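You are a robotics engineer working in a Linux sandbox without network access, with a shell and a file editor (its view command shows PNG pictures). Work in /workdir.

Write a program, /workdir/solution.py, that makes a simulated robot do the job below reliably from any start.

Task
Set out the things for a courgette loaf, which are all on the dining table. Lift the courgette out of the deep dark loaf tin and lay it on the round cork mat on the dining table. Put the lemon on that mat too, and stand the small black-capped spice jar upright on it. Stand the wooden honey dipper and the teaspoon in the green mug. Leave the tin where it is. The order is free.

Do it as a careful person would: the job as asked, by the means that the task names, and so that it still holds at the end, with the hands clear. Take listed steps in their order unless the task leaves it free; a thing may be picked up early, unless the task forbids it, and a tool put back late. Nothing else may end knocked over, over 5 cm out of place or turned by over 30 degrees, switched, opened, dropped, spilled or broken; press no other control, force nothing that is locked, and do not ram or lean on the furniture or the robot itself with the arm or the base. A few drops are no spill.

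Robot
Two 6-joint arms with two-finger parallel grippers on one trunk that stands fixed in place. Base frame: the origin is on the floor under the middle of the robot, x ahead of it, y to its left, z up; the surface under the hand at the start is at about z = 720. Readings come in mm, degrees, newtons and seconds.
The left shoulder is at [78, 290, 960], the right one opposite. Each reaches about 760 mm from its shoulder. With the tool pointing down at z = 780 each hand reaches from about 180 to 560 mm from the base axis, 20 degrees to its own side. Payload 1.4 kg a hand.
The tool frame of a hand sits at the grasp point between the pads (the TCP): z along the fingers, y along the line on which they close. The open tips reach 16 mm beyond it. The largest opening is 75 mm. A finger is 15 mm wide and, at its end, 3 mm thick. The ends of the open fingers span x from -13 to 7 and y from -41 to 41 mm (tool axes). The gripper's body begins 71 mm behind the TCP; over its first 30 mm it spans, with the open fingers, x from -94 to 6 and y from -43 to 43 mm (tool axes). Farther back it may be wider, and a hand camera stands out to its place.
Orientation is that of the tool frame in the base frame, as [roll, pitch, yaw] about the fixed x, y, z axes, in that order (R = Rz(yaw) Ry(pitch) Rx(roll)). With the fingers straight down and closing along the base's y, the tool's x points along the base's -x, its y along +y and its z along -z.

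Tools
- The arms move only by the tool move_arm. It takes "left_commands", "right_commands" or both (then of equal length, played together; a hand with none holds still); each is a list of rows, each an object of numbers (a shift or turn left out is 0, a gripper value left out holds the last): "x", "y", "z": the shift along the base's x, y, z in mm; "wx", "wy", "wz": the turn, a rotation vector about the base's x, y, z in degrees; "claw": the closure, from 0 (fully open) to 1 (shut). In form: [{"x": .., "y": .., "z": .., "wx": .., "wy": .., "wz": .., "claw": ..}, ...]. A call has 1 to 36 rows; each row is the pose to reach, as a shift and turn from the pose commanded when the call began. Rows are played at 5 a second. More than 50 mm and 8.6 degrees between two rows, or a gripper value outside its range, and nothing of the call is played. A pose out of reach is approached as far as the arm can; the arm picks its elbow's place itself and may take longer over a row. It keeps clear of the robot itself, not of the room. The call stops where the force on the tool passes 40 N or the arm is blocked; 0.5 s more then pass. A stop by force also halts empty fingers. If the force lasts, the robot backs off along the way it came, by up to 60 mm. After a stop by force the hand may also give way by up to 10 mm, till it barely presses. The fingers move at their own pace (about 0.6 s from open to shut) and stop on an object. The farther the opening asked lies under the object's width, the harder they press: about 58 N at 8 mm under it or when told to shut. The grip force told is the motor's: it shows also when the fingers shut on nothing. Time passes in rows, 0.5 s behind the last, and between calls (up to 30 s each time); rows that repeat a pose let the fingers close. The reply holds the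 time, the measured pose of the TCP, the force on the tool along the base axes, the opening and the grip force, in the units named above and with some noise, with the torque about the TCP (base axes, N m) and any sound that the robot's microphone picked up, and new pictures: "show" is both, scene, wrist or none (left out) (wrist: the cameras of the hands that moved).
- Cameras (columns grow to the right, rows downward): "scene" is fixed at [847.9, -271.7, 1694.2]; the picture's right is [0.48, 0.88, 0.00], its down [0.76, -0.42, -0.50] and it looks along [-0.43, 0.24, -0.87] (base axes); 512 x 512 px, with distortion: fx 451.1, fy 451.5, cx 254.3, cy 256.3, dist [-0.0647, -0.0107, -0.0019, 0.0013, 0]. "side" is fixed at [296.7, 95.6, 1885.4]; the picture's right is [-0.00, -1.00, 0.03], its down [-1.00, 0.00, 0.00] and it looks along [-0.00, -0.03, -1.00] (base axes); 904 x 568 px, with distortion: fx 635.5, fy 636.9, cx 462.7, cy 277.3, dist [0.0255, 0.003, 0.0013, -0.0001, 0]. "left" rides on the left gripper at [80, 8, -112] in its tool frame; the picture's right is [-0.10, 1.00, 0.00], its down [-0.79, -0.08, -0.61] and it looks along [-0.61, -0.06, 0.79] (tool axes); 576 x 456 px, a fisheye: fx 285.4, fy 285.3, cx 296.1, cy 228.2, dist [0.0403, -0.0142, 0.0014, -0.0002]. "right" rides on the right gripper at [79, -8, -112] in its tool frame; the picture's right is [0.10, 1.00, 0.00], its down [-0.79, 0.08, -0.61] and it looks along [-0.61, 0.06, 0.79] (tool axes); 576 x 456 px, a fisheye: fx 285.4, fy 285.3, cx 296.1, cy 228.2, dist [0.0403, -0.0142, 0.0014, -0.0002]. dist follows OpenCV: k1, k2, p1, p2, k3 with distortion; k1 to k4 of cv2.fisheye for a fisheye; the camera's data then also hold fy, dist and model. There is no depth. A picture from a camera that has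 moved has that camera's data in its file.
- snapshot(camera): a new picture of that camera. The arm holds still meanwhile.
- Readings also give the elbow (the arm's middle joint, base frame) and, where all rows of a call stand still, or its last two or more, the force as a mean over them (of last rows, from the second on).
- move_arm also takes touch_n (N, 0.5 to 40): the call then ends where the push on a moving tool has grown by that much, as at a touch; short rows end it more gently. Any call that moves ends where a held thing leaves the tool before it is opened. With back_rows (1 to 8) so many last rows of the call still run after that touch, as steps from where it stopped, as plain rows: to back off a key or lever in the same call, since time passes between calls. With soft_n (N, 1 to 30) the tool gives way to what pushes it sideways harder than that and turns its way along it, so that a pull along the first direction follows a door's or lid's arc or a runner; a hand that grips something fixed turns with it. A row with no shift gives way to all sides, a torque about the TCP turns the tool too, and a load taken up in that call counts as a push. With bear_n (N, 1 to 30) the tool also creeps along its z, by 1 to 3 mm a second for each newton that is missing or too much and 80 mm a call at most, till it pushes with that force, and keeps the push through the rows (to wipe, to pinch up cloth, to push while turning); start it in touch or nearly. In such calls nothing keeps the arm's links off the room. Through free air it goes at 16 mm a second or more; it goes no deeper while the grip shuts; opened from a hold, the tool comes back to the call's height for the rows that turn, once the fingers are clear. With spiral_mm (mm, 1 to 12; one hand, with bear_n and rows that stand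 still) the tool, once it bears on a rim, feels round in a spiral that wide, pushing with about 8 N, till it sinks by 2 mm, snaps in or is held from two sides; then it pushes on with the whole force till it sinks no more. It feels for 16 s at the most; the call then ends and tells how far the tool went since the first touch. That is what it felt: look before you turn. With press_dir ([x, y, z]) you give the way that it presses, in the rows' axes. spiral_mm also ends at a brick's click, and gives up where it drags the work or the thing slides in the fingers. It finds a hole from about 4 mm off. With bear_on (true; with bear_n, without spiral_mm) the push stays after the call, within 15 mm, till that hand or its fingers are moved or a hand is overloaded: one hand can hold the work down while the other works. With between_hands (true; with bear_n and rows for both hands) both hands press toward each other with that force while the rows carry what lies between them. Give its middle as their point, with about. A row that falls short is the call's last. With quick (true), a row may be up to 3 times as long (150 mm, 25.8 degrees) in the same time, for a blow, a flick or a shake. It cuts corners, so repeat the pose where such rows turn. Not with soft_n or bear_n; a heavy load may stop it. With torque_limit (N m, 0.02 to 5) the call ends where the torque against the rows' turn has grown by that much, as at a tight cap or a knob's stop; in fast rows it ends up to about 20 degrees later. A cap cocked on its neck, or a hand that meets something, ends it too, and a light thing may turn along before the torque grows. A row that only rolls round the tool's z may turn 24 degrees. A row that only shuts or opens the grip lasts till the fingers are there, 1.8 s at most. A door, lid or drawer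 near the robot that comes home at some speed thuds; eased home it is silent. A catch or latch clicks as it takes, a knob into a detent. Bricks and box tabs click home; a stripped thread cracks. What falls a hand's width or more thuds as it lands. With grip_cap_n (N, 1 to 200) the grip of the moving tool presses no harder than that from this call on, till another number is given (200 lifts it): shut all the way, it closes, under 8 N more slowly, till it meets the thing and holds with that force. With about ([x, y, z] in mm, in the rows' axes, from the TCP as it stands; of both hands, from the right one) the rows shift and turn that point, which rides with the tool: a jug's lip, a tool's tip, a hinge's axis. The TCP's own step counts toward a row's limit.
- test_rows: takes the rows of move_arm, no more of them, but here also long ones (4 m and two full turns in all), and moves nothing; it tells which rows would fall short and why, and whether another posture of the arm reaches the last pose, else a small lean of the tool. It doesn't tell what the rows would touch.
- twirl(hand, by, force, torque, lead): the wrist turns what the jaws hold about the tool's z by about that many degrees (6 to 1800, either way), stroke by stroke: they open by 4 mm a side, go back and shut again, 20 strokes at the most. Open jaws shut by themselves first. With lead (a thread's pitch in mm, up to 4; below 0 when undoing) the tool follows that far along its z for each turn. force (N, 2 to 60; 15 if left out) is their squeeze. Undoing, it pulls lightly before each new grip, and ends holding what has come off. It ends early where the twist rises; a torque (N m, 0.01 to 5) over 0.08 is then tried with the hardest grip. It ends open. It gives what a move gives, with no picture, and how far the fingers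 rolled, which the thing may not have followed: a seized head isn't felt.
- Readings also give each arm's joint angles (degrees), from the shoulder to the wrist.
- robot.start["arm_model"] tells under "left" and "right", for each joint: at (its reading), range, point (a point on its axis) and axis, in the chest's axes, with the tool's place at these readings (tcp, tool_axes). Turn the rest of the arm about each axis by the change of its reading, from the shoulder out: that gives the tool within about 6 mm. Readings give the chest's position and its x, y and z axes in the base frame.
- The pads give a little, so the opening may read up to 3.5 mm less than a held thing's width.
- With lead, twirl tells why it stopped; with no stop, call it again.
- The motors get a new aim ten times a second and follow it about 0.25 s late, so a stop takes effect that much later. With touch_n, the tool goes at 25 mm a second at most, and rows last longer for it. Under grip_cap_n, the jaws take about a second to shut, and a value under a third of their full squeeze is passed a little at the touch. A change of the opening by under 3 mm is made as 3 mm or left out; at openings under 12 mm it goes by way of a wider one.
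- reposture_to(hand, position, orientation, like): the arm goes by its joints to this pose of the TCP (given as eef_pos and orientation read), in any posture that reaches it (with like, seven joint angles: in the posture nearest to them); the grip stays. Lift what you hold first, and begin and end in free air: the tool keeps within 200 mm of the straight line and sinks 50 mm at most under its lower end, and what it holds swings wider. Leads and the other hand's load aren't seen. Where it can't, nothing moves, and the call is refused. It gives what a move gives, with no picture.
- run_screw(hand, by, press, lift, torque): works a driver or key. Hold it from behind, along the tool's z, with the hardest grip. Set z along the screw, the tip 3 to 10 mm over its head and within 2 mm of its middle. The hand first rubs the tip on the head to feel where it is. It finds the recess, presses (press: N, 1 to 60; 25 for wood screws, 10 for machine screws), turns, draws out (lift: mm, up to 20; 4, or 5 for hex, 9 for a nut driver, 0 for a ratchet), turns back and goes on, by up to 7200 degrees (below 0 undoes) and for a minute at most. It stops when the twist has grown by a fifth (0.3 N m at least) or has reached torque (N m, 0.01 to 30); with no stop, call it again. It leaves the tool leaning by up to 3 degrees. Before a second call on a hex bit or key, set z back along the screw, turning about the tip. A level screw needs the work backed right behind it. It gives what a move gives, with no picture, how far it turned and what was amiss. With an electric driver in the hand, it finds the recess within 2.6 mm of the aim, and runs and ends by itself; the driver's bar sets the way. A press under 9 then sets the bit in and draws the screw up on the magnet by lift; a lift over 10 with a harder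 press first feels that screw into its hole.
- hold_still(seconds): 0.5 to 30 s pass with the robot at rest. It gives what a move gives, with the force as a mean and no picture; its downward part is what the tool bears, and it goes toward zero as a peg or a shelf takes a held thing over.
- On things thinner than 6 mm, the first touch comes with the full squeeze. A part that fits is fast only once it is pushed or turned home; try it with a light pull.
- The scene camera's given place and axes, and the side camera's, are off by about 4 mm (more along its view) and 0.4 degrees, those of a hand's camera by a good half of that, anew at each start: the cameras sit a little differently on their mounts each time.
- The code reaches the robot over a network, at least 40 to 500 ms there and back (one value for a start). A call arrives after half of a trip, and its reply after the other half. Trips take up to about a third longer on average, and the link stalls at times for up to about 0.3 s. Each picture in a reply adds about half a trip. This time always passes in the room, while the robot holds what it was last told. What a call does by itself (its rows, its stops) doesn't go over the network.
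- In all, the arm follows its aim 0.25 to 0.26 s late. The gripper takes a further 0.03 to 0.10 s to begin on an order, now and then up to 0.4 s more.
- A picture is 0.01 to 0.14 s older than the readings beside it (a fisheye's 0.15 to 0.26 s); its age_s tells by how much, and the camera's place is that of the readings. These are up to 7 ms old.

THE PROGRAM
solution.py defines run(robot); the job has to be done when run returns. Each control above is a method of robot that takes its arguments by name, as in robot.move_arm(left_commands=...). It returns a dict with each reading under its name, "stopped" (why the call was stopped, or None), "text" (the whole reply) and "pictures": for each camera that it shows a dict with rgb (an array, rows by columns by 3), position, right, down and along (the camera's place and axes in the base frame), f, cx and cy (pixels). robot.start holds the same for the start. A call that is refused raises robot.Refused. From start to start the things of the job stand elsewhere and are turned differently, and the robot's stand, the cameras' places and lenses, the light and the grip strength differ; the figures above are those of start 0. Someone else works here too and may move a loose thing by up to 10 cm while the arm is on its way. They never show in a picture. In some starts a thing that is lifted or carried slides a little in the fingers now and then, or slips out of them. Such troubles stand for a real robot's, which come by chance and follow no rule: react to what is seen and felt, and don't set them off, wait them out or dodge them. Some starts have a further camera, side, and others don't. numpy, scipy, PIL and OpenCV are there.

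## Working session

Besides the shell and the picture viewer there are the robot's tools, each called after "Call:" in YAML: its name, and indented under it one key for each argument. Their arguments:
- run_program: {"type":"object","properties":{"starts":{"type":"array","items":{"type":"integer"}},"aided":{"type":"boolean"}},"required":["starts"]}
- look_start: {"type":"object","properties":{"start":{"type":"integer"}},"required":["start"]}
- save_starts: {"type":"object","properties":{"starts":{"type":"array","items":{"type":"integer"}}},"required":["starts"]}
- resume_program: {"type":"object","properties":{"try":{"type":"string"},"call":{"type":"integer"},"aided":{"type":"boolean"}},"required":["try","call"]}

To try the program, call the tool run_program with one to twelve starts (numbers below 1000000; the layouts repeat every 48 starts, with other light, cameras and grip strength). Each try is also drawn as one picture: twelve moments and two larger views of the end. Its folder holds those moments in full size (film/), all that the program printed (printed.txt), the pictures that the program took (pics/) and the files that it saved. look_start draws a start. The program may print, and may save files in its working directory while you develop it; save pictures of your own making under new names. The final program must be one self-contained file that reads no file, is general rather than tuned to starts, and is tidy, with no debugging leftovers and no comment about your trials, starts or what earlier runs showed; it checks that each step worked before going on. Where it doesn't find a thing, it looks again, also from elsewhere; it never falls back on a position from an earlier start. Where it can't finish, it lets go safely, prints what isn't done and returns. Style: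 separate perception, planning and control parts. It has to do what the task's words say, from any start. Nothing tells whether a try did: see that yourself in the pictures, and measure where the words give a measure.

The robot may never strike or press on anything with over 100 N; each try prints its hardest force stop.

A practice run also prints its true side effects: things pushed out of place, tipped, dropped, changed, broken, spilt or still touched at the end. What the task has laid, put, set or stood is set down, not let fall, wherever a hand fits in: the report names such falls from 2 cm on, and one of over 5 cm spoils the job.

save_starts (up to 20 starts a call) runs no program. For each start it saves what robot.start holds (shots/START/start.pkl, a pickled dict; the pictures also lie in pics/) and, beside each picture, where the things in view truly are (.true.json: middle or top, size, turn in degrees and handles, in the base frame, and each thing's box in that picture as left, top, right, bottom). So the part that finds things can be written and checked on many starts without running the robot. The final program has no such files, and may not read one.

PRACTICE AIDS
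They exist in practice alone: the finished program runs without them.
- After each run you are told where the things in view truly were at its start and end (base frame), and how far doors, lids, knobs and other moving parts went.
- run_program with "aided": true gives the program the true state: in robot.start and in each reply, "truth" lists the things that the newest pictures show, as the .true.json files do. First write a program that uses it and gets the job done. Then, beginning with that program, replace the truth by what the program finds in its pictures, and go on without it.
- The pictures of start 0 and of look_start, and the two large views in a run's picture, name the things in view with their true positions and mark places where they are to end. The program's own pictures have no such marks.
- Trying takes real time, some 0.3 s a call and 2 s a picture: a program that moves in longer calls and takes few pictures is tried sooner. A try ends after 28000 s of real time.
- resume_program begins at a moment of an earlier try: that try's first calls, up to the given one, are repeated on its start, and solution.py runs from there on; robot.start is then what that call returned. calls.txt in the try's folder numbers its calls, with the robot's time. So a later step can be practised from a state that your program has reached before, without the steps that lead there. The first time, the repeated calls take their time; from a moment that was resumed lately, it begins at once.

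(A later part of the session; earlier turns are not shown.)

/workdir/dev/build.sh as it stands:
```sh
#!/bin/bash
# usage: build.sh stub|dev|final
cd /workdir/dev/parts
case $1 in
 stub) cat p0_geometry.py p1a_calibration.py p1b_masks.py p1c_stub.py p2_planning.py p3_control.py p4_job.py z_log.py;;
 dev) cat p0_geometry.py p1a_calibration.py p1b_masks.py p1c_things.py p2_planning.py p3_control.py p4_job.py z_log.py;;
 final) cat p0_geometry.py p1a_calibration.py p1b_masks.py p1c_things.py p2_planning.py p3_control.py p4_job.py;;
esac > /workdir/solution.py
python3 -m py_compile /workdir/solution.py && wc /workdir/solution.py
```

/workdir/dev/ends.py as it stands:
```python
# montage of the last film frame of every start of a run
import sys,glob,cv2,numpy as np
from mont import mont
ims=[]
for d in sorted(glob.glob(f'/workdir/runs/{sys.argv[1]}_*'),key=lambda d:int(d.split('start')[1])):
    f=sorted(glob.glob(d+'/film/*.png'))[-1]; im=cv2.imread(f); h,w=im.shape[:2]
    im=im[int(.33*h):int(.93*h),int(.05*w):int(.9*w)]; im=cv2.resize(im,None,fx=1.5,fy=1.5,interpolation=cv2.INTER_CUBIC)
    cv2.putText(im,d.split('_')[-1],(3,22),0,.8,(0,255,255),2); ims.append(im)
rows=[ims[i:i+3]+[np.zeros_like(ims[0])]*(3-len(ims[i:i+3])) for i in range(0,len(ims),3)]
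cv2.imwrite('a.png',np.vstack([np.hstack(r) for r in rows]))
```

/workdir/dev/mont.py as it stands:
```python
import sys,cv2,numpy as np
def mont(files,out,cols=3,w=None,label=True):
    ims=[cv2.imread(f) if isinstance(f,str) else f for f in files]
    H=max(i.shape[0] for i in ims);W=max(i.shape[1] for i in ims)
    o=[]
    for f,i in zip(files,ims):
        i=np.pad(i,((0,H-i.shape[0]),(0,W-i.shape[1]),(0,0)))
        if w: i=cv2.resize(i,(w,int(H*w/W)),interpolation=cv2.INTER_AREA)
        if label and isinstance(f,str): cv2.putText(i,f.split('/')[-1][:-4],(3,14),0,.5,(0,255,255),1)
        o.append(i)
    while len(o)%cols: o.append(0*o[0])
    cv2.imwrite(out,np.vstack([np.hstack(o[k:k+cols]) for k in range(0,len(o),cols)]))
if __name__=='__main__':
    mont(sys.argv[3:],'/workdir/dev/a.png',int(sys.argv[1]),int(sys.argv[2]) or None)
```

View /workdir/dev/a.png

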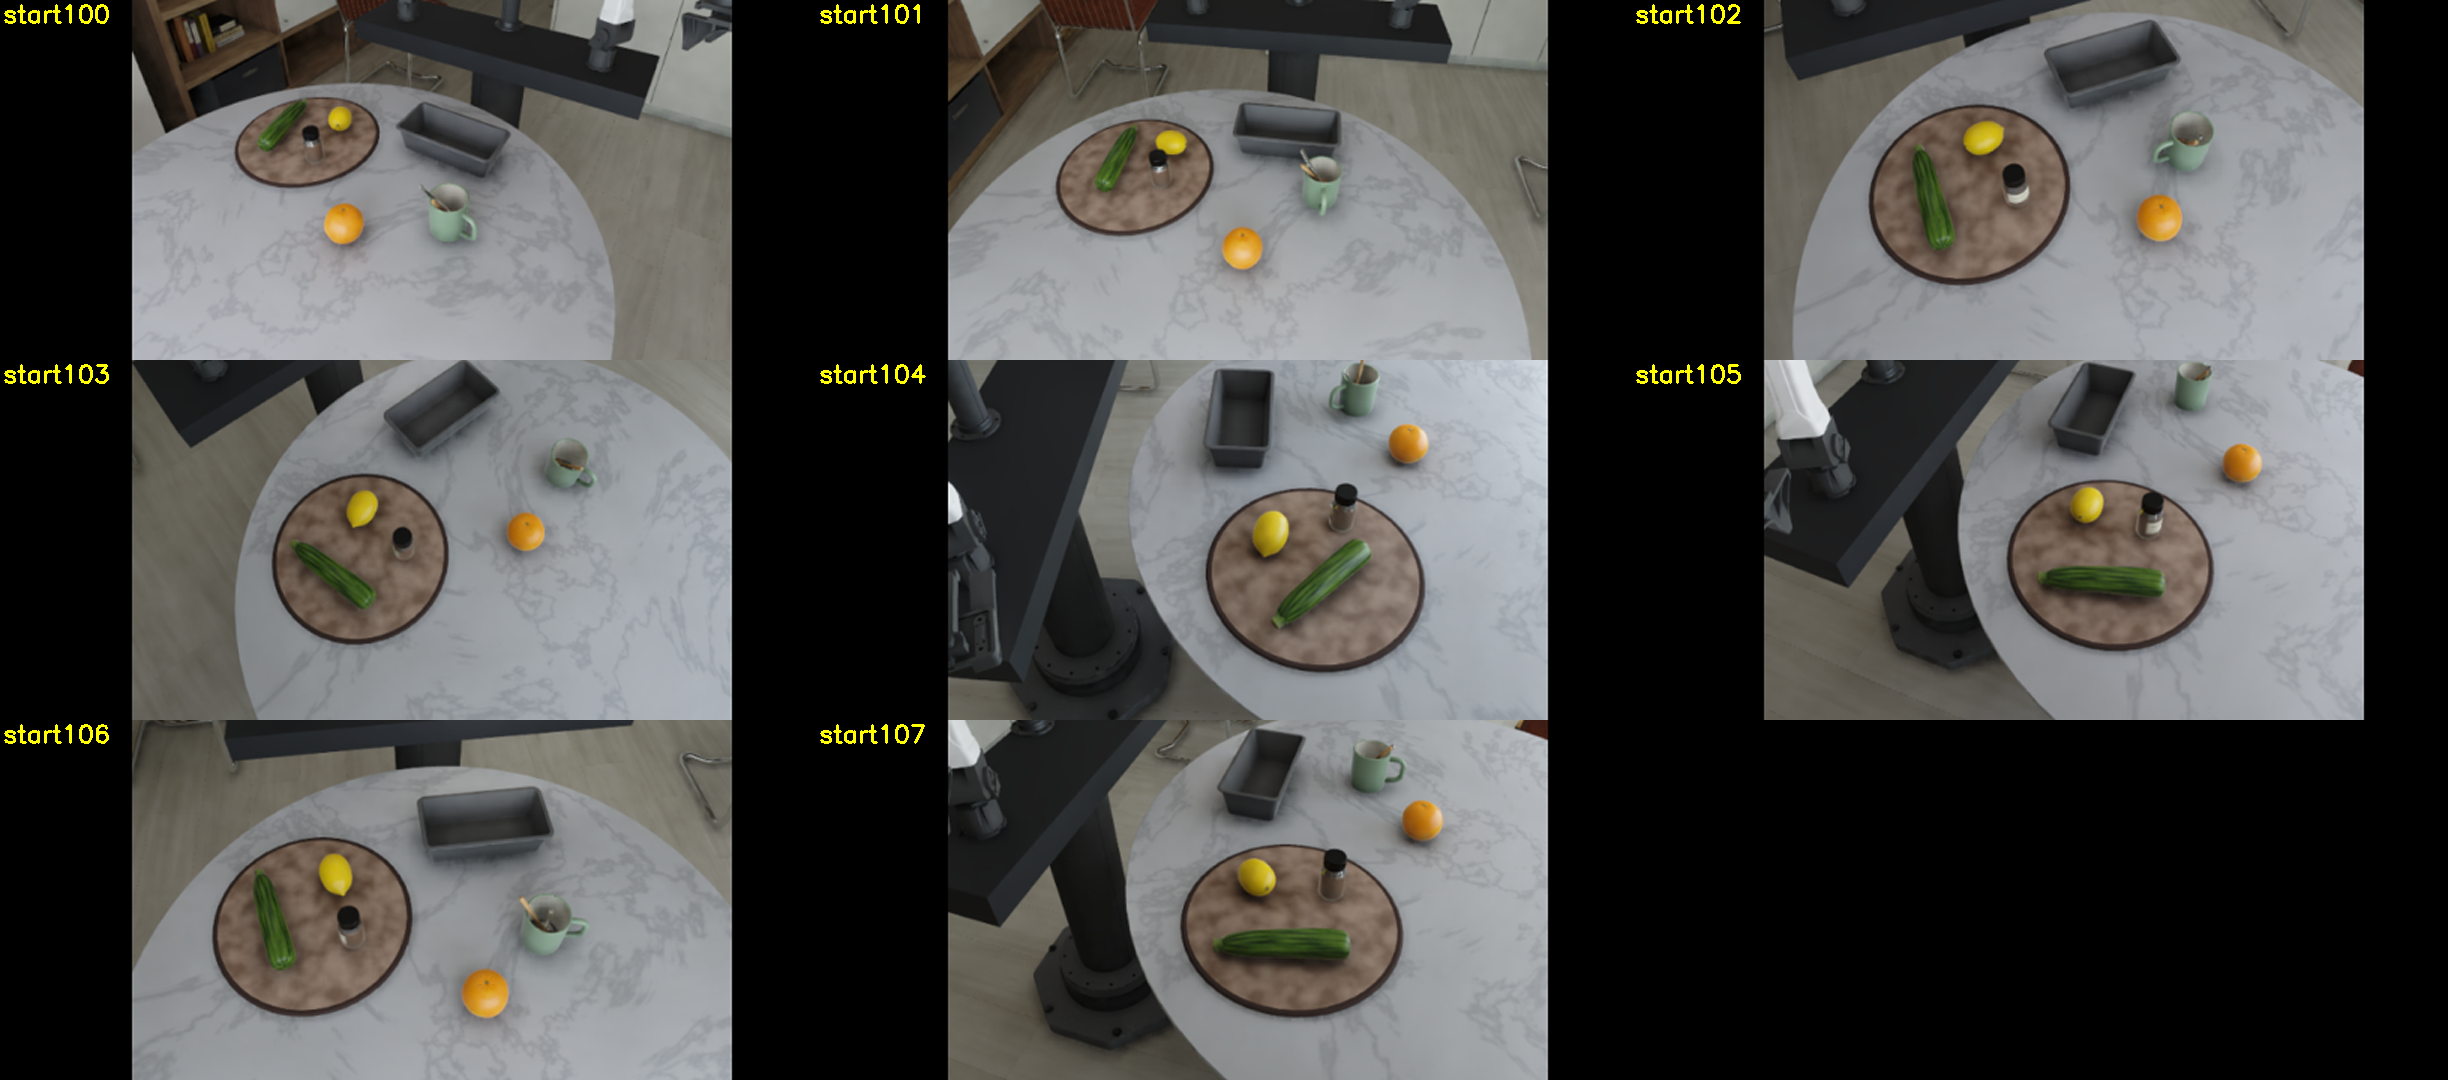

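```bash
cd /workdir/dev; ./build.sh dev
```

```text
  2465  14136 123280 /workdir/solution.py
```

Call:
run_program:
  starts: [108,109,110,111,112,113,114,115,116,117]
  aided: false

```text
start 108: the program ran to its end; ended at 284 s after 156 calls; force stops 0; side effects: none; picture: runs/023_start108/film.png
truly, at the start (base frame, mm): courgette middle [420.0, 110.0, 747.0], turned -90.0 degrees; round place mat middle [560.0, -230.0, 723.0], turned -90.0 degrees; lemon middle [293.0, -122.0, 748.0], turned 36.0 degrees; jar of cinnamon middle [646.0, 59.0, 762.0], turned 70.0 degrees; honey dipper middle [538.0, 366.0, 732.0], turned -167.0 degrees; stoneware mug middle [653.0, 201.0, 764.0], turned -87.0 degrees; teaspoon middle [283.0, 117.0, 727.0], turned -56.0 degrees; loaf tin middle [420.0, 110.0, 755.0], turned -90.0 degrees
truly, at the end (base frame, mm): courgette middle [560.0, -301.0, 749.0], turned -165.0 degrees; round place mat middle [560.0, -230.0, 723.0], turned -90.0 degrees; lemon middle [484.0, -183.0, 754.0], turned 18.0 degrees; jar of cinnamon middle [613.0, -180.0, 768.0], turned 60.0 degrees; honey dipper middle [655.0, 209.0, 786.0], turned 141.0 degrees; stoneware mug middle [653.0, 201.0, 764.0], turned -87.0 degrees; teaspoon middle [671.0, 211.0, 791.0], turned 120.0 degrees
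calls 156 views 57 cpu 54

start 109: the program ran to its end; ended at 306 s after 171 calls; force stops 0; side effects: none; picture: runs/023_start109/film.png
truly, at the start (base frame, mm): courgette middle [420.0, 60.0, 747.0], turned -90.0 degrees; round place mat middle [560.0, -280.0, 723.0], turned -90.0 degrees; lemon middle [319.0, -162.0, 748.0], turned -130.0 degrees; jar of cinnamon middle [639.0, -52.0, 762.0], turned -23.0 degrees; honey dipper middle [544.0, 318.0, 732.0], turned 83.0 degrees; stoneware mug middle [687.0, 127.0, 764.0], turned 163.0 degrees; teaspoon middle [291.0, 23.0, 727.0], turned -69.0 degrees; loaf tin middle [420.0, 60.0, 755.0], turned -90.0 degrees
truly, at the end (base frame, mm): courgette middle [558.0, -351.0, 749.0], turned -165.0 degrees; round place mat middle [560.0, -280.0, 723.0], turned -90.0 degrees; lemon middle [487.0, -228.0, 754.0], turned -135.0 degrees; jar of cinnamon middle [616.0, -207.0, 768.0], turned -29.0 degrees; honey dipper middle [725.0, 115.0, 784.0], turned -155.0 degrees; stoneware mug middle [687.0, 127.0, 764.0], turned 163.0 degrees; teaspoon middle [722.0, 132.0, 789.0], turned -154.0 degrees
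c151 v53 SETBACK something is in its way in the mug
calls 171 views 63 cpu 57

start 110: the program ran to its end; ended at 305 s after 152 calls; force stops 0; side effects: none; picture: runs/023_start110/film.png
truly, at the start (base frame, mm): courgette middle [420.0, 110.0, 747.0], turned -90.0 degrees; round place mat middle [560.0, -230.0, 723.0], turned -90.0 degrees; lemon middle [319.0, -152.0, 748.0], turned -42.0 degrees; jar of cinnamon middle [584.0, 5.0, 762.0], turned -102.0 degrees; honey dipper middle [506.0, 355.0, 732.0], turned 120.0 degrees; stoneware mug middle [616.0, 213.0, 764.0], turned 12.0 degrees; teaspoon middle [309.0, 114.0, 727.0], turned 90.0 degrees; loaf tin middle [420.0, 110.0, 755.0], turned -90.0 degrees
truly, at the end (base frame, mm): courgette middle [558.0, -300.0, 749.0], turned -165.0 degrees; round place mat middle [560.0, -230.0, 723.0], turned -90.0 degrees; lemon middle [486.0, -179.0, 754.0], turned -91.0 degrees; jar of cinnamon middle [604.0, -146.0, 768.0], turned -132.0 degrees; honey dipper middle [610.0, 200.0, 784.0], turned 112.0 degrees; stoneware mug middle [616.0, 213.0, 764.0], turned 12.0 degrees; teaspoon middle [605.0, 219.0, 783.0], turned -109.0 degrees
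c82 v29 SETBACK a move was stopped: stopped in row 9 (right hand): the held thing left the tool; the commanded pose is now the measured one
c142 v53 SETBACK a move was stopped: stopped in row 8 (left hand): the held thing left the tool; the commanded pose is now the measured one
calls 152 views 59 cpu 56

start 111: the program ran to its end; ended at 356 s after 172 calls; force stops 0; side effects: none; picture: runs/023_start111/film.png
truly, at the start (base frame, mm): courgette middle [370.0, 110.0, 747.0], turned -90.0 degrees; round place mat middle [510.0, -230.0, 723.0], turned -90.0 degrees; lemon middle [245.0, -5.0, 748.0], turned 82.0 degrees; jar of cinnamon middle [569.0, 8.0, 762.0], turned 38.0 degrees; honey dipper middle [512.0, 381.0, 732.0], turned -109.0 degrees; stoneware mug middle [634.0, 178.0, 764.0], turned 59.0 degrees; teaspoon middle [250.0, 179.0, 727.0], turned -72.0 degrees; loaf tin middle [370.0, 110.0, 755.0], turned -90.0 degrees
truly, at the end (base frame, mm): courgette middle [509.0, -302.0, 749.0], turned -165.0 degrees; round place mat middle [510.0, -230.0, 723.0], turned -90.0 degrees; lemon middle [447.0, -186.0, 754.0], turned 49.0 degrees; jar of cinnamon middle [562.0, -158.0, 768.0], turned 38.0 degrees; honey dipper middle [635.0, 148.0, 786.0], turned 175.0 degrees; stoneware mug middle [634.0, 178.0, 764.0], turned 59.0 degrees; teaspoon middle [636.0, 151.0, 793.0], turned 137.0 degrees
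c133 v47 SETBACK it slipped from the fingers
calls 172 views 62 cpu 62

start 112: the program ran to its end; ended at 266 s after 148 calls; force stops 0; side effects: none; picture: runs/023_start112/film.png
truly, at the start (base frame, mm): courgette middle [420.0, 110.0, 747.0], turned -90.0 degrees; round place mat middle [560.0, -230.0, 723.0], turned -90.0 degrees; lemon middle [306.0, -87.0, 748.0], turned 86.0 degrees; jar of cinnamon middle [542.0, 20.0, 762.0], turned -176.0 degrees; honey dipper middle [443.0, 337.0, 732.0], turned 11.0 degrees; stoneware mug middle [608.0, 201.0, 764.0], turned 150.0 degrees; teaspoon middle [282.0, 138.0, 727.0], turned 87.0 degrees; loaf tin middle [420.0, 110.0, 755.0], turned -90.0 degrees
truly, at the end (base frame, mm): courgette middle [564.0, -301.0, 749.0], turned -164.0 degrees; round place mat middle [560.0, -230.0, 723.0], turned -90.0 degrees; lemon middle [486.0, -185.0, 754.0], turned 62.0 degrees; jar of cinnamon middle [609.0, -158.0, 768.0], turned 160.0 degrees; honey dipper middle [636.0, 185.0, 786.0], turned 107.0 degrees; stoneware mug middle [608.0, 201.0, 764.0], turned 150.0 degrees; teaspoon middle [636.0, 190.0, 783.0], turned -168.0 degrees
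calls 148 views 57 cpu 54

start 113: the program ran to its end; ended at 400 s after 170 calls; force stops 0; side effects: none; picture: runs/023_start113/film.png
truly, at the start (base frame, mm): courgette middle [370.0, 110.0, 747.0], turned -90.0 degrees; round place mat middle [510.0, -230.0, 723.0], turned -90.0 degrees; lemon middle [215.0, -97.0, 748.0], turned 166.0 degrees; jar of cinnamon middle [534.0, -3.0, 762.0], turned -1.0 degrees; honey dipper middle [353.0, 328.0, 732.0], turned 106.0 degrees; stoneware mug middle [540.0, 284.0, 764.0], turned 74.0 degrees; teaspoon middle [251.0, 181.0, 727.0], turned -113.0 degrees; loaf tin middle [370.0, 110.0, 755.0], turned -90.0 degrees
truly, at the end (base frame, mm): courgette middle [510.0, -303.0, 749.0], turned 179.0 degrees; round place mat middle [510.0, -230.0, 723.0], turned -90.0 degrees; lemon middle [438.0, -185.0, 754.0], turned 107.0 degrees; jar of cinnamon middle [564.0, -155.0, 768.0], turned -10.0 degrees; honey dipper middle [542.0, 251.0, 787.0], turned 62.0 degrees; stoneware mug middle [540.0, 284.0, 764.0], turned 75.0 degrees; teaspoon middle [527.0, 241.0, 792.0], turned 65.0 degrees
c134 v49 SETBACK the fingers didn't get it
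calls 170 views 64 cpu 64

start 114: the program ran to its end; ended at 316 s after 151 calls; force stops 0; side effects: none; picture: runs/023_start114/film.png
truly, at the start (base frame, mm): courgette middle [370.0, 110.0, 747.0], turned -90.0 degrees; round place mat middle [510.0, -230.0, 723.0], turned -90.0 degrees; lemon middle [203.0, -34.0, 748.0], turned 62.0 degrees; jar of cinnamon middle [494.0, 22.0, 762.0], turned 116.0 degrees; honey dipper middle [528.0, 281.0, 732.0], turned -48.0 degrees; stoneware mug middle [672.0, 160.0, 764.0], turned 17.0 degrees; teaspoon middle [256.0, 121.0, 727.0], turned -97.0 degrees; loaf tin middle [370.0, 110.0, 755.0], turned -90.0 degrees
truly, at the end (base frame, mm): courgette middle [512.0, -300.0, 749.0], turned -165.0 degrees; round place mat middle [510.0, -230.0, 723.0], turned -90.0 degrees; lemon middle [443.0, -192.0, 754.0], turned 16.0 degrees; jar of cinnamon middle [560.0, -159.0, 768.0], turned 89.0 degrees; honey dipper middle [666.0, 149.0, 787.0], turned -170.0 degrees; stoneware mug middle [672.0, 160.0, 764.0], turned 17.0 degrees; teaspoon middle [662.0, 146.0, 783.0], turned 114.0 degrees
calls 151 views 57 cpu 55

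start 115: the program ran to its end; ended at 332 s after 170 calls; force stops 0; side effects: none; picture: runs/023_start115/film.png
truly, at the start (base frame, mm): courgette middle [370.0, 110.0, 747.0], turned -90.0 degrees; round place mat middle [510.0, -230.0, 723.0], turned -90.0 degrees; lemon middle [256.0, -219.0, 748.0], turned -57.0 degrees; jar of cinnamon middle [596.0, 23.0, 762.0], turned -68.0 degrees; honey dipper middle [334.0, 322.0, 732.0], turned -73.0 degrees; stoneware mug middle [600.0, 251.0, 764.0], turned 49.0 degrees; teaspoon middle [263.0, 19.0, 727.0], turned 84.0 degrees; loaf tin middle [370.0, 110.0, 755.0], turned -90.0 degrees
truly, at the end (base frame, mm): courgette middle [517.0, -300.0, 749.0], turned -166.0 degrees; round place mat middle [510.0, -230.0, 723.0], turned -90.0 degrees; lemon middle [437.0, -178.0, 754.0], turned -92.0 degrees; jar of cinnamon middle [563.0, -156.0, 768.0], turned -58.0 degrees; honey dipper middle [603.0, 234.0, 786.0], turned 122.0 degrees; stoneware mug middle [600.0, 251.0, 764.0], turned 49.0 degrees; teaspoon middle [600.0, 251.0, 786.0], turned -124.0 degrees
c133 v47 SETBACK a move was stopped: stopped in row 8 (left hand): the held thing left the tool; the commanded pose is now the measured one
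c133 v47 SETBACK it slipped from the fingers
calls 170 views 62 cpu 59

start 116: the program ran to its end; ended at 348 s after 156 calls; force stops 0; side effects: none; picture: runs/023_start116/film.png
truly, at the start (base frame, mm): courgette middle [370.0, 160.0, 747.0], turned -90.0 degrees; round place mat middle [510.0, -180.0, 723.0], turned -90.0 degrees; lemon middle [219.0, 4.0, 748.0], turned 110.0 degrees; jar of cinnamon middle [489.0, 74.0, 762.0], turned 8.0 degrees; honey dipper middle [520.0, 383.0, 732.0], turned 115.0 degrees; stoneware mug middle [542.0, 176.0, 764.0], turned 94.0 degrees; teaspoon middle [223.0, 196.0, 727.0], turned -97.0 degrees; loaf tin middle [370.0, 160.0, 755.0], turned -90.0 degrees
truly, at the end (base frame, mm): courgette middle [509.0, -251.0, 749.0], turned -165.0 degrees; round place mat middle [510.0, -180.0, 723.0], turned -90.0 degrees; lemon middle [448.0, -108.0, 754.0], turned 84.0 degrees; jar of cinnamon middle [563.0, -106.0, 768.0], turned -29.0 degrees; honey dipper middle [546.0, 143.0, 787.0], turned 148.0 degrees; stoneware mug middle [542.0, 176.0, 764.0], turned 94.0 degrees; teaspoon middle [534.0, 151.0, 783.0], turned 38.0 degrees
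calls 156 views 57 cpu 57

start 117: the program ran to its end; ended at 321 s after 154 calls; force stops 0; side effects: none; picture: runs/023_start117/film.png
truly, at the start (base frame, mm): courgette middle [370.0, 110.0, 747.0], turned -90.0 degrees; round place mat middle [510.0, -230.0, 723.0], turned -90.0 degrees; lemon middle [201.0, -34.0, 748.0], turned -111.0 degrees; jar of cinnamon middle [480.0, 4.0, 762.0], turned -10.0 degrees; honey dipper middle [540.0, 349.0, 732.0], turned -151.0 degrees; stoneware mug middle [513.0, 193.0, 764.0], turned -78.0 degrees; teaspoon middle [215.0, 131.0, 727.0], turned -82.0 degrees; loaf tin middle [370.0, 110.0, 755.0], turned -90.0 degrees
truly, at the end (base frame, mm): courgette middle [510.0, -300.0, 749.0], turned -165.0 degrees; round place mat middle [510.0, -230.0, 723.0], turned -90.0 degrees; lemon middle [443.0, -179.0, 754.0], turned -157.0 degrees; jar of cinnamon middle [558.0, -159.0, 768.0], turned -36.0 degrees; honey dipper middle [520.0, 201.0, 787.0], turned -179.0 degrees; stoneware mug middle [513.0, 193.0, 764.0], turned -78.0 degrees; teaspoon middle [512.0, 200.0, 782.0], turned 106.0 degrees
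calls 154 views 57 cpu 55
```

```bash
cd /workdir/dev; python3 ends.py 023; for s in 109 110 111 113 115; do echo == $s; grep -B5 -A7 SETBACK ../runs/023_start$s/log.txt | grep -v "no registration" | cut -c1-150; done
```

```text
== 109
c145 v51   load spoon [11.7 -0.  10.3] [99.9  0.   4. ] width 2.1 z 832.0 970.7
c145 v51   in hand  head moved [ -0.9 -11.9  -8.9]
c147 v51   miss [-0.6  0.7  2.5]
c150 v53   look left scene
c150 v53   load spoon [11.6 -2.2  8.7] [ 98.8 -13.9  -6.4] width 2.1 z 791.7 926.1
c151 v53 SETBACK something is in its way in the mug
c154 v55   look left scene
c154 v55   load spoon [11.6 -2.2  8.7] [ 98.8 -13.9  -6.4] width 2.1 z 829.2 963.9
c154 v55   place 6912 [715.7 134.  803.9] [-25.3 -14.6 -95.6]
c157 v57   look left scene
c157 v57   load spoon [11.6 -2.2  8.7] [ 98.8 -13.9  -6.4] width 2.1 z 839.7 975.0
c157 v57   in hand  head moved [-1.5 -3.  -8.8]
c158 v57   miss [-0.5 -0.3  0.1]
== 110
c79 v27   miss [ 0.4 -0.5 -0.5]
c81 v29   look right scene
c81 v29   load jar [-5.3  0.  -4.7] [-62.5  -0.  -78.1] width 43.4 z 765.3 850.6
c81 v29   place 888 [ 609.1 -161.4  768.5] [  0.   0. 100.]
c82 v29   says stopped in row 9 (right hand): the held thing left the tool; the commanded pose is now the measured one
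c82 v29 SETBACK a move was stopped: stopped in row 9 (right hand): the held thing left the tool; the commanded pose is now the measured one
c85 v29   visit right [ 612.  -159.3  768.5]
c87 v31   look right scene
c88 v31 dipper left grasps 500 spots 6912 cost 1.0 hold [-29.5   0.4  10.1] axis [ 97.9   0.  -20.2] open 44.9
c90 v32   look left
c93 v32   miss [ 1.3 -0.4  1.5]
c94 v33   look left
c95 v33   miss [-0.2  2.   0.4]
--
c137 v51   in hand  head moved [-1.3 -3.4  6.7]
c138 v51   miss [ 0.2 -1.8 -0.2]
c141 v53   look left scene
c141 v53   load spoon [23.  -1.  16.6] [97.7 -3.5 20.9] width 7.2 z 792.1 926.5
c142 v53   says stopped in row 8 (left hand): the held thing left the tool; the commanded pose is now the measured one
c142 v53 SETBACK a move was stopped: stopped in row 8 (left hand): the held thing left the tool; the commanded pose is now the measured one
c145 v53   visit left [606.3 220.5 784.8]
c147 v55   in mug spoon None
c147 v55   look left scene doubted ['spoon'] unseen ['spoon']
c148 v55   visit left [606.3 220.5 784.8]
c150 v57   in mug spoon [-34.   42.8 -83.7]
c150 v57   look left scene
c152 v58   look scene
== 111
c128 v47   look left
c130 v47   gripped 0.9 0.1
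c131 v47   gripped 0.9 0.0
c133 v47   miss [ 0.4 -1.3  1.1]
c133 v47 SETBACK it slipped from the fingers
c136 v47   visit left [250.4 177.1 726.7]
c138 v49   look left scene
c138 v49 spoon left grasps 500 spots 6912 cost 5.9 hold [-27.8   1.3  12. ] axis [86. -0. 51.] open 34.1
c140 v50   look left
c142 v50   miss [-0.3  1.1 -0.6]
c143 v51   look left
== 113
c130 v48   miss [1.5 0.1 0.4]
c131 v49   look left
c133 v49   gripped 0.0 0.0
c134 v49   gripped 0.0 0.0
c134 v49 SETBACK the fingers didn't get it
c137 v49   visit left [221.   94.5 726.7]
c139 v51   look left scene
c139 v51 spoon left grasps 481 spots 6912 cost 7.5 hold [-29.6  -2.6  13. ] axis [87.5 -0.  48.3] open 30.0
c141 v52   look left
c142 v52   miss [1.3 0.9 0.3]
c143 v53   look left
== 115
c127 v46   look left
c129 v46   miss [-0.7 -1.9  1.9]
c130 v47   look left
c132 v47   gripped 7.0 10.9
c133 v47   says stopped in row 8 (left hand): the held thing left the tool; the commanded pose is now the measured one
c133 v47 SETBACK a move was stopped: stopped in row 8 (left hand): the held thing left the tool; the commanded pose is now the measured one
c133 v47 SETBACK it slipped from the fingers
c137 v47   visit right [270.3  19.3 726.7]
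c139 v49   look right scene
c140 v49 spoon left grasps 245 spots 6912 cost 1.9 hold [-27.4   0.9  11.2] axis [97.8 -0.  21. ] open 30.9
c142 v50   look left
c144 v50   miss [-0.1 -0.7  1.2]
c145 v51   look left
c146 v51   miss [ 0.1 -2.3  1. ]
```

View /workdir/dev/a.png

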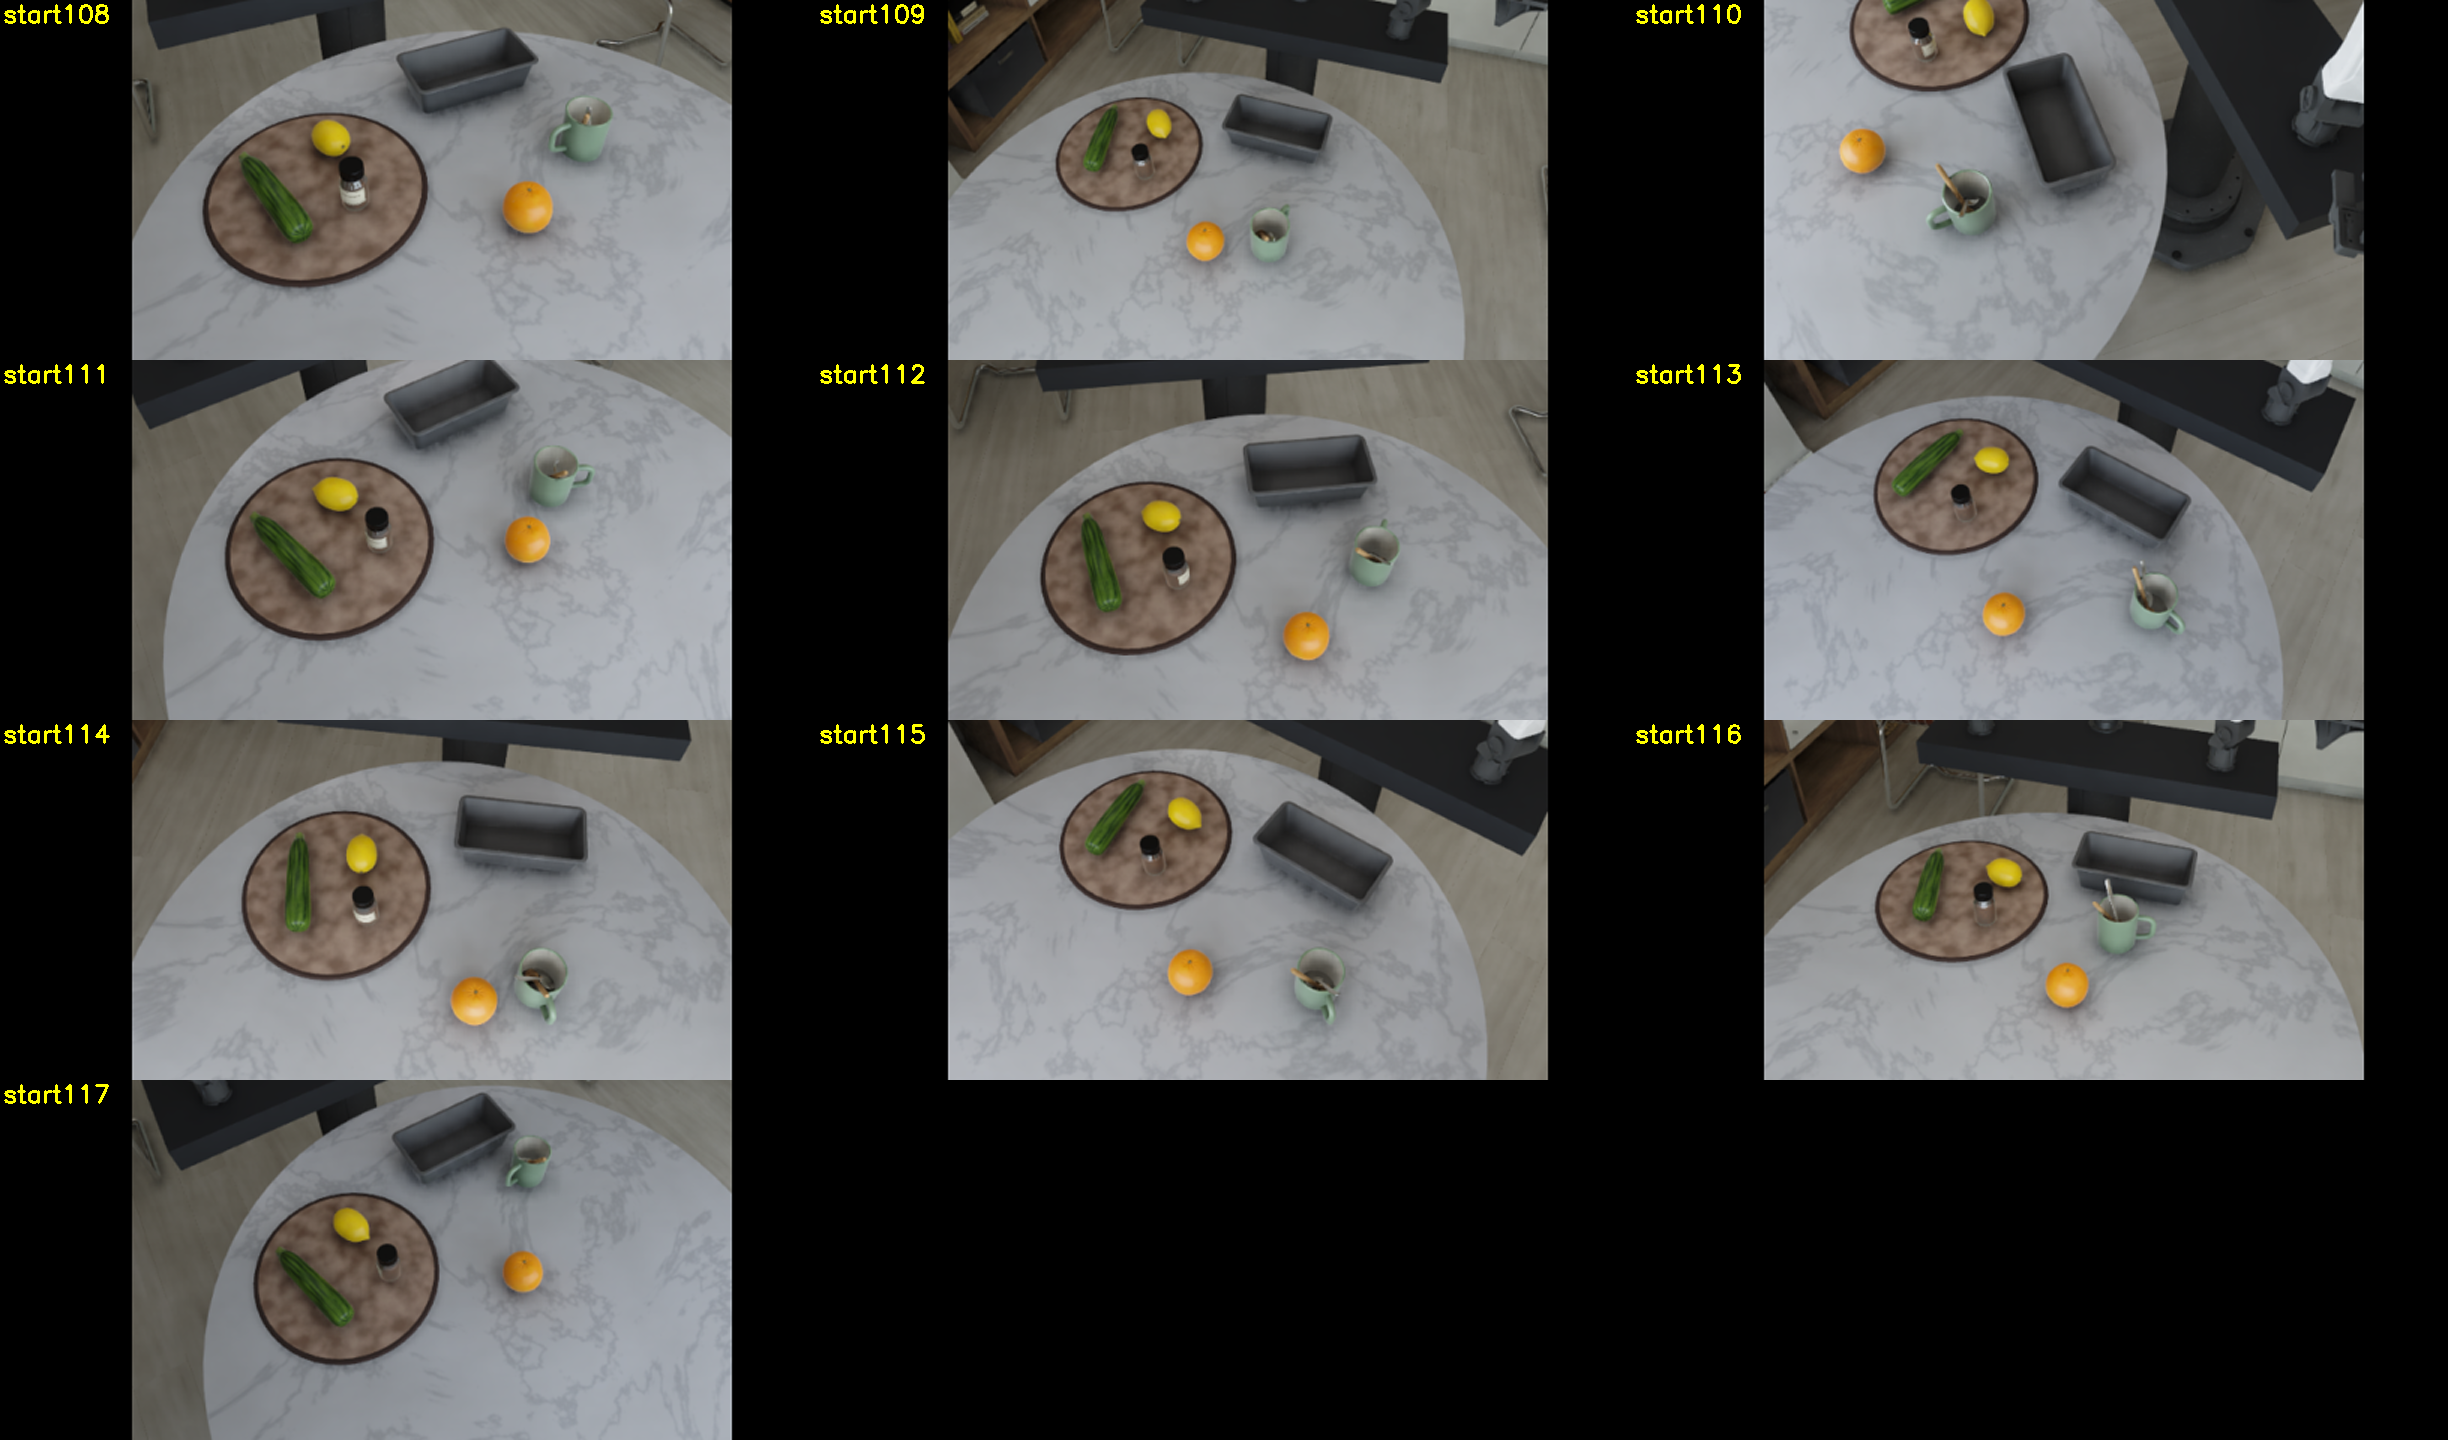

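Call:
run_program:
  starts: [118,119,120,121,122,123,124,125,126,127]
  aided: false

```text
start 118: the program ran to its end; ended at 301 s after 154 calls; force stops 0; side effects: none; picture: runs/024_start118/film.png
truly, at the start (base frame, mm): courgette middle [420.0, 110.0, 747.0], turned -90.0 degrees; round place mat middle [560.0, -230.0, 723.0], turned -90.0 degrees; lemon middle [318.0, -186.0, 748.0], turned 10.0 degrees; jar of cinnamon middle [629.0, 63.0, 762.0], turned 172.0 degrees; honey dipper middle [545.0, 346.0, 732.0], turned 43.0 degrees; stoneware mug middle [588.0, 189.0, 764.0], turned -112.0 degrees; teaspoon middle [311.0, 195.0, 727.0], turned -89.0 degrees; loaf tin middle [420.0, 110.0, 755.0], turned -90.0 degrees
truly, at the end (base frame, mm): courgette middle [561.0, -301.0, 749.0], turned -165.0 degrees; round place mat middle [560.0, -230.0, 723.0], turned -90.0 degrees; lemon middle [484.0, -182.0, 754.0], turned -26.0 degrees; jar of cinnamon middle [612.0, -158.0, 768.0], turned 173.0 degrees; honey dipper middle [589.0, 218.0, 786.0], turned -106.0 degrees; stoneware mug middle [588.0, 189.0, 764.0], turned -112.0 degrees; teaspoon middle [591.0, 187.0, 786.0], turned 46.0 degrees
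calls 154 views 57 cpu 54

start 119: the program ran to its end; ended at 267 s after 150 calls; force stops 0; side effects: none; picture: runs/024_start119/film.png
truly, at the start (base frame, mm): courgette middle [370.0, 110.0, 747.0], turned -90.0 degrees; round place mat middle [510.0, -230.0, 723.0], turned -90.0 degrees; lemon middle [249.0, -120.0, 748.0], turned -46.0 degrees; jar of cinnamon middle [495.0, 82.0, 762.0], turned -53.0 degrees; honey dipper middle [506.0, 312.0, 732.0], turned -121.0 degrees; stoneware mug middle [693.0, 187.0, 764.0], turned 17.0 degrees; teaspoon middle [232.0, 158.0, 727.0], turned -92.0 degrees; loaf tin middle [370.0, 110.0, 755.0], turned -90.0 degrees
truly, at the end (base frame, mm): courgette middle [509.0, -300.0, 749.0], turned -165.0 degrees; round place mat middle [510.0, -230.0, 723.0], turned -90.0 degrees; lemon middle [435.0, -179.0, 754.0], turned -87.0 degrees; jar of cinnamon middle [561.0, -157.0, 768.0], turned -95.0 degrees; honey dipper middle [690.0, 186.0, 787.0], turned 144.0 degrees; stoneware mug middle [693.0, 187.0, 764.0], turned 17.0 degrees; teaspoon middle [692.0, 180.0, 791.0], turned -155.0 degrees
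calls 150 views 57 cpu 52

start 120: the program ran to its end; ended at 276 s after 156 calls; force stops 0; side effects: none; picture: runs/024_start120/film.png
truly, at the start (base frame, mm): courgette middle [370.0, 110.0, 747.0], turned -90.0 degrees; round place mat middle [510.0, -230.0, 723.0], turned -90.0 degrees; lemon middle [211.0, -87.0, 748.0], turned 142.0 degrees; jar of cinnamon middle [559.0, 148.0, 762.0], turned 62.0 degrees; honey dipper middle [539.0, 316.0, 732.0], turned 23.0 degrees; stoneware mug middle [684.0, 156.0, 764.0], turned 4.0 degrees; teaspoon middle [271.0, 82.0, 727.0], turned 87.0 degrees; loaf tin middle [370.0, 110.0, 755.0], turned -90.0 degrees
truly, at the end (base frame, mm): courgette middle [513.0, -302.0, 749.0], turned -179.0 degrees; round place mat middle [510.0, -230.0, 723.0], turned -90.0 degrees; lemon middle [437.0, -161.0, 754.0], turned 92.0 degrees; jar of cinnamon middle [562.0, -156.0, 768.0], turned 40.0 degrees; honey dipper middle [667.0, 140.0, 787.0], turned 55.0 degrees; stoneware mug middle [684.0, 156.0, 764.0], turned 4.0 degrees; teaspoon middle [681.0, 157.0, 785.0], turned 178.0 degrees
calls 156 views 57 cpu 55

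start 121: the program ran to its end; ended at 329 s after 157 calls; force stops 0; side effects: none; picture: runs/024_start121/film.png
truly, at the start (base frame, mm): courgette middle [370.0, 110.0, 747.0], turned -90.0 degrees; round place mat middle [510.0, -230.0, 723.0], turned -90.0 degrees; lemon middle [255.0, -133.0, 748.0], turned -117.0 degrees; jar of cinnamon middle [529.0, 36.0, 762.0], turned -123.0 degrees; honey dipper middle [558.0, 318.0, 732.0], turned 167.0 degrees; stoneware mug middle [639.0, 191.0, 764.0], turned 137.0 degrees; teaspoon middle [202.0, 50.0, 727.0], turned -91.0 degrees; loaf tin middle [370.0, 110.0, 755.0], turned -90.0 degrees
truly, at the end (base frame, mm): courgette middle [510.0, -302.0, 749.0], turned -179.0 degrees; round place mat middle [510.0, -230.0, 723.0], turned -90.0 degrees; lemon middle [441.0, -178.0, 754.0], turned -133.0 degrees; jar of cinnamon middle [560.0, -156.0, 768.0], turned -128.0 degrees; honey dipper middle [667.0, 186.0, 787.0], turned 154.0 degrees; stoneware mug middle [639.0, 191.0, 764.0], turned 137.0 degrees; teaspoon middle [669.0, 159.0, 791.0], turned 130.0 degrees
c122 v45 SETBACK it isn't where it was
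calls 157 views 60 cpu 57

start 122: the program ran to its end; ended at 349 s after 174 calls; force stops 0; side effects: none; picture: runs/024_start122/film.png
truly, at the start (base frame, mm): courgette middle [320.0, 160.0, 747.0], turned -90.0 degrees; round place mat middle [460.0, -180.0, 723.0], turned -90.0 degrees; lemon middle [201.0, 33.0, 748.0], turned -98.0 degrees; jar of cinnamon middle [507.0, 78.0, 762.0], turned -11.0 degrees; honey dipper middle [287.0, 361.0, 732.0], turned -16.0 degrees; stoneware mug middle [465.0, 289.0, 764.0], turned -96.0 degrees; teaspoon middle [220.0, 203.0, 727.0], turned -84.0 degrees; loaf tin middle [320.0, 160.0, 755.0], turned -90.0 degrees
truly, at the end (base frame, mm): courgette middle [465.0, -252.0, 749.0], turned -164.0 degrees; round place mat middle [460.0, -180.0, 723.0], turned -90.0 degrees; lemon middle [396.0, -121.0, 754.0], turned -122.0 degrees; jar of cinnamon middle [511.0, -104.0, 768.0], turned -14.0 degrees; honey dipper middle [465.0, 294.0, 786.0], turned 34.0 degrees; stoneware mug middle [465.0, 289.0, 764.0], turned -96.0 degrees; teaspoon middle [482.0, 303.0, 785.0], turned 167.0 degrees
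c128 v47 SETBACK there is no room for the hand
calls 174 views 67 cpu 79

start 123: the program ran to its end; ended at 296 s after 158 calls; force stops 0; side effects: none; picture: runs/024_start123/film.png
truly, at the start (base frame, mm): courgette middle [370.0, 110.0, 747.0], turned -90.0 degrees; round place mat middle [510.0, -230.0, 723.0], turned -90.0 degrees; lemon middle [280.0, -120.0, 748.0], turned 63.0 degrees; jar of cinnamon middle [540.0, -12.0, 762.0], turned 94.0 degrees; honey dipper middle [566.0, 347.0, 732.0], turned 29.0 degrees; stoneware mug middle [638.0, 194.0, 764.0], turned -169.0 degrees; teaspoon middle [241.0, 61.0, 727.0], turned 99.0 degrees; loaf tin middle [370.0, 110.0, 755.0], turned -90.0 degrees
truly, at the end (base frame, mm): courgette middle [508.0, -302.0, 749.0], turned -180.0 degrees; round place mat middle [510.0, -230.0, 723.0], turned -90.0 degrees; lemon middle [436.0, -184.0, 754.0], turned 47.0 degrees; jar of cinnamon middle [563.0, -157.0, 768.0], turned 90.0 degrees; honey dipper middle [649.0, 178.0, 785.0], turned 26.0 degrees; stoneware mug middle [638.0, 194.0, 764.0], turned -169.0 degrees; teaspoon middle [674.0, 192.0, 786.0], turned 174.0 degrees
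calls 158 views 57 cpu 53

start 124: the program ran to its end; ended at 422 s after 236 calls; force stops 0; side effects: none; picture: runs/024_start124/film.png
truly, at the start (base frame, mm): courgette middle [370.0, 110.0, 747.0], turned -90.0 degrees; round place mat middle [510.0, -230.0, 723.0], turned -90.0 degrees; lemon middle [211.0, -74.0, 748.0], turned -123.0 degrees; jar of cinnamon middle [599.0, 11.0, 762.0], turned -168.0 degrees; honey dipper middle [542.0, 340.0, 732.0], turned -28.0 degrees; stoneware mug middle [606.0, 206.0, 764.0], turned 162.0 degrees; teaspoon middle [224.0, 85.0, 727.0], turned -25.0 degrees; loaf tin middle [370.0, 110.0, 755.0], turned -90.0 degrees
truly, at the end (base frame, mm): courgette middle [508.0, -301.0, 749.0], turned -180.0 degrees; round place mat middle [510.0, -230.0, 723.0], turned -90.0 degrees; lemon middle [441.0, -181.0, 754.0], turned -166.0 degrees; jar of cinnamon middle [562.0, -157.0, 768.0], turned -177.0 degrees; honey dipper middle [611.0, 192.0, 786.0], turned 73.0 degrees; stoneware mug middle [606.0, 206.0, 764.0], turned 162.0 degrees; teaspoon middle [618.0, 216.0, 786.0], turned -46.0 degrees
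c166 v60 SETBACK the fingers didn't get it
calls 236 views 88 cpu 79

start 125: the program ran to its end; ended at 292 s after 165 calls; force stops 0; side effects: none; picture: runs/024_start125/film.png
truly, at the start (base frame, mm): courgette middle [370.0, 160.0, 747.0], turned -90.0 degrees; round place mat middle [510.0, -180.0, 723.0], turned -90.0 degrees; lemon middle [282.0, -102.0, 748.0], turned -83.0 degrees; jar of cinnamon middle [548.0, 53.0, 762.0], turned -128.0 degrees; honey dipper middle [553.0, 341.0, 732.0], turned 80.0 degrees; stoneware mug middle [579.0, 172.0, 764.0], turned -62.0 degrees; teaspoon middle [219.0, 120.0, 727.0], turned 65.0 degrees; loaf tin middle [370.0, 160.0, 755.0], turned -90.0 degrees
truly, at the end (base frame, mm): courgette middle [511.0, -253.0, 749.0], turned -165.0 degrees; round place mat middle [510.0, -180.0, 723.0], turned -90.0 degrees; lemon middle [432.0, -128.0, 754.0], turned -72.0 degrees; jar of cinnamon middle [564.0, -104.0, 768.0], turned -152.0 degrees; honey dipper middle [567.0, 173.0, 786.0], turned 128.0 degrees; stoneware mug middle [579.0, 172.0, 764.0], turned -62.0 degrees; teaspoon middle [589.0, 181.0, 787.0], turned 133.0 degrees
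calls 165 views 64 cpu 59

start 126: the program ran to its end; ended at 329 s after 190 calls; force stops 0; side effects: none; picture: runs/024_start126/film.png
truly, at the start (base frame, mm): courgette middle [470.0, 110.0, 747.0], turned -90.0 degrees; round place mat middle [610.0, -230.0, 723.0], turned -90.0 degrees; lemon middle [358.0, -187.0, 748.0], turned 32.0 degrees; jar of cinnamon middle [581.0, 26.0, 762.0], turned -100.0 degrees; honey dipper middle [638.0, 260.0, 732.0], turned 136.0 degrees; stoneware mug middle [630.0, 131.0, 764.0], turned -90.0 degrees; teaspoon middle [310.0, 36.0, 727.0], turned -93.0 degrees; loaf tin middle [470.0, 110.0, 755.0], turned -90.0 degrees
truly, at the end (base frame, mm): courgette middle [620.0, -276.0, 749.0], turned -135.0 degrees; round place mat middle [610.0, -230.0, 723.0], turned -90.0 degrees; lemon middle [537.0, -187.0, 754.0], turned 78.0 degrees; jar of cinnamon middle [635.0, -134.0, 768.0], turned -103.0 degrees; honey dipper middle [638.0, 138.0, 786.0], turned 93.0 degrees; stoneware mug middle [630.0, 131.0, 764.0], turned -90.0 degrees; teaspoon middle [639.0, 157.0, 783.0], turned -149.0 degrees
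calls 190 views 68 cpu 57

start 127: the program ran to its end; ended at 274 s after 158 calls; force stops 0; side effects: none; picture: runs/024_start127/film.png
truly, at the start (base frame, mm): courgette middle [420.0, 160.0, 747.0], turned -90.0 degrees; round place mat middle [560.0, -180.0, 723.0], turned -90.0 degrees; lemon middle [282.0, 32.0, 748.0], turned 44.0 degrees; jar of cinnamon middle [594.0, 90.0, 762.0], turned 11.0 degrees; honey dipper middle [566.0, 377.0, 732.0], turned -37.0 degrees; stoneware mug middle [648.0, 249.0, 764.0], turned 33.0 degrees; teaspoon middle [292.0, 233.0, 727.0], turned -89.0 degrees; loaf tin middle [420.0, 160.0, 755.0], turned -90.0 degrees
truly, at the end (base frame, mm): courgette middle [566.0, -223.0, 749.0], turned -135.0 degrees; round place mat middle [560.0, -180.0, 723.0], turned -90.0 degrees; lemon middle [489.0, -130.0, 754.0], turned -1.0 degrees; jar of cinnamon middle [613.0, -81.0, 768.0], turned 22.0 degrees; honey dipper middle [646.0, 230.0, 788.0], turned 113.0 degrees; stoneware mug middle [648.0, 249.0, 764.0], turned 33.0 degrees; teaspoon middle [641.0, 246.0, 783.0], turned -156.0 degrees
calls 158 views 57 cpu 53
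```

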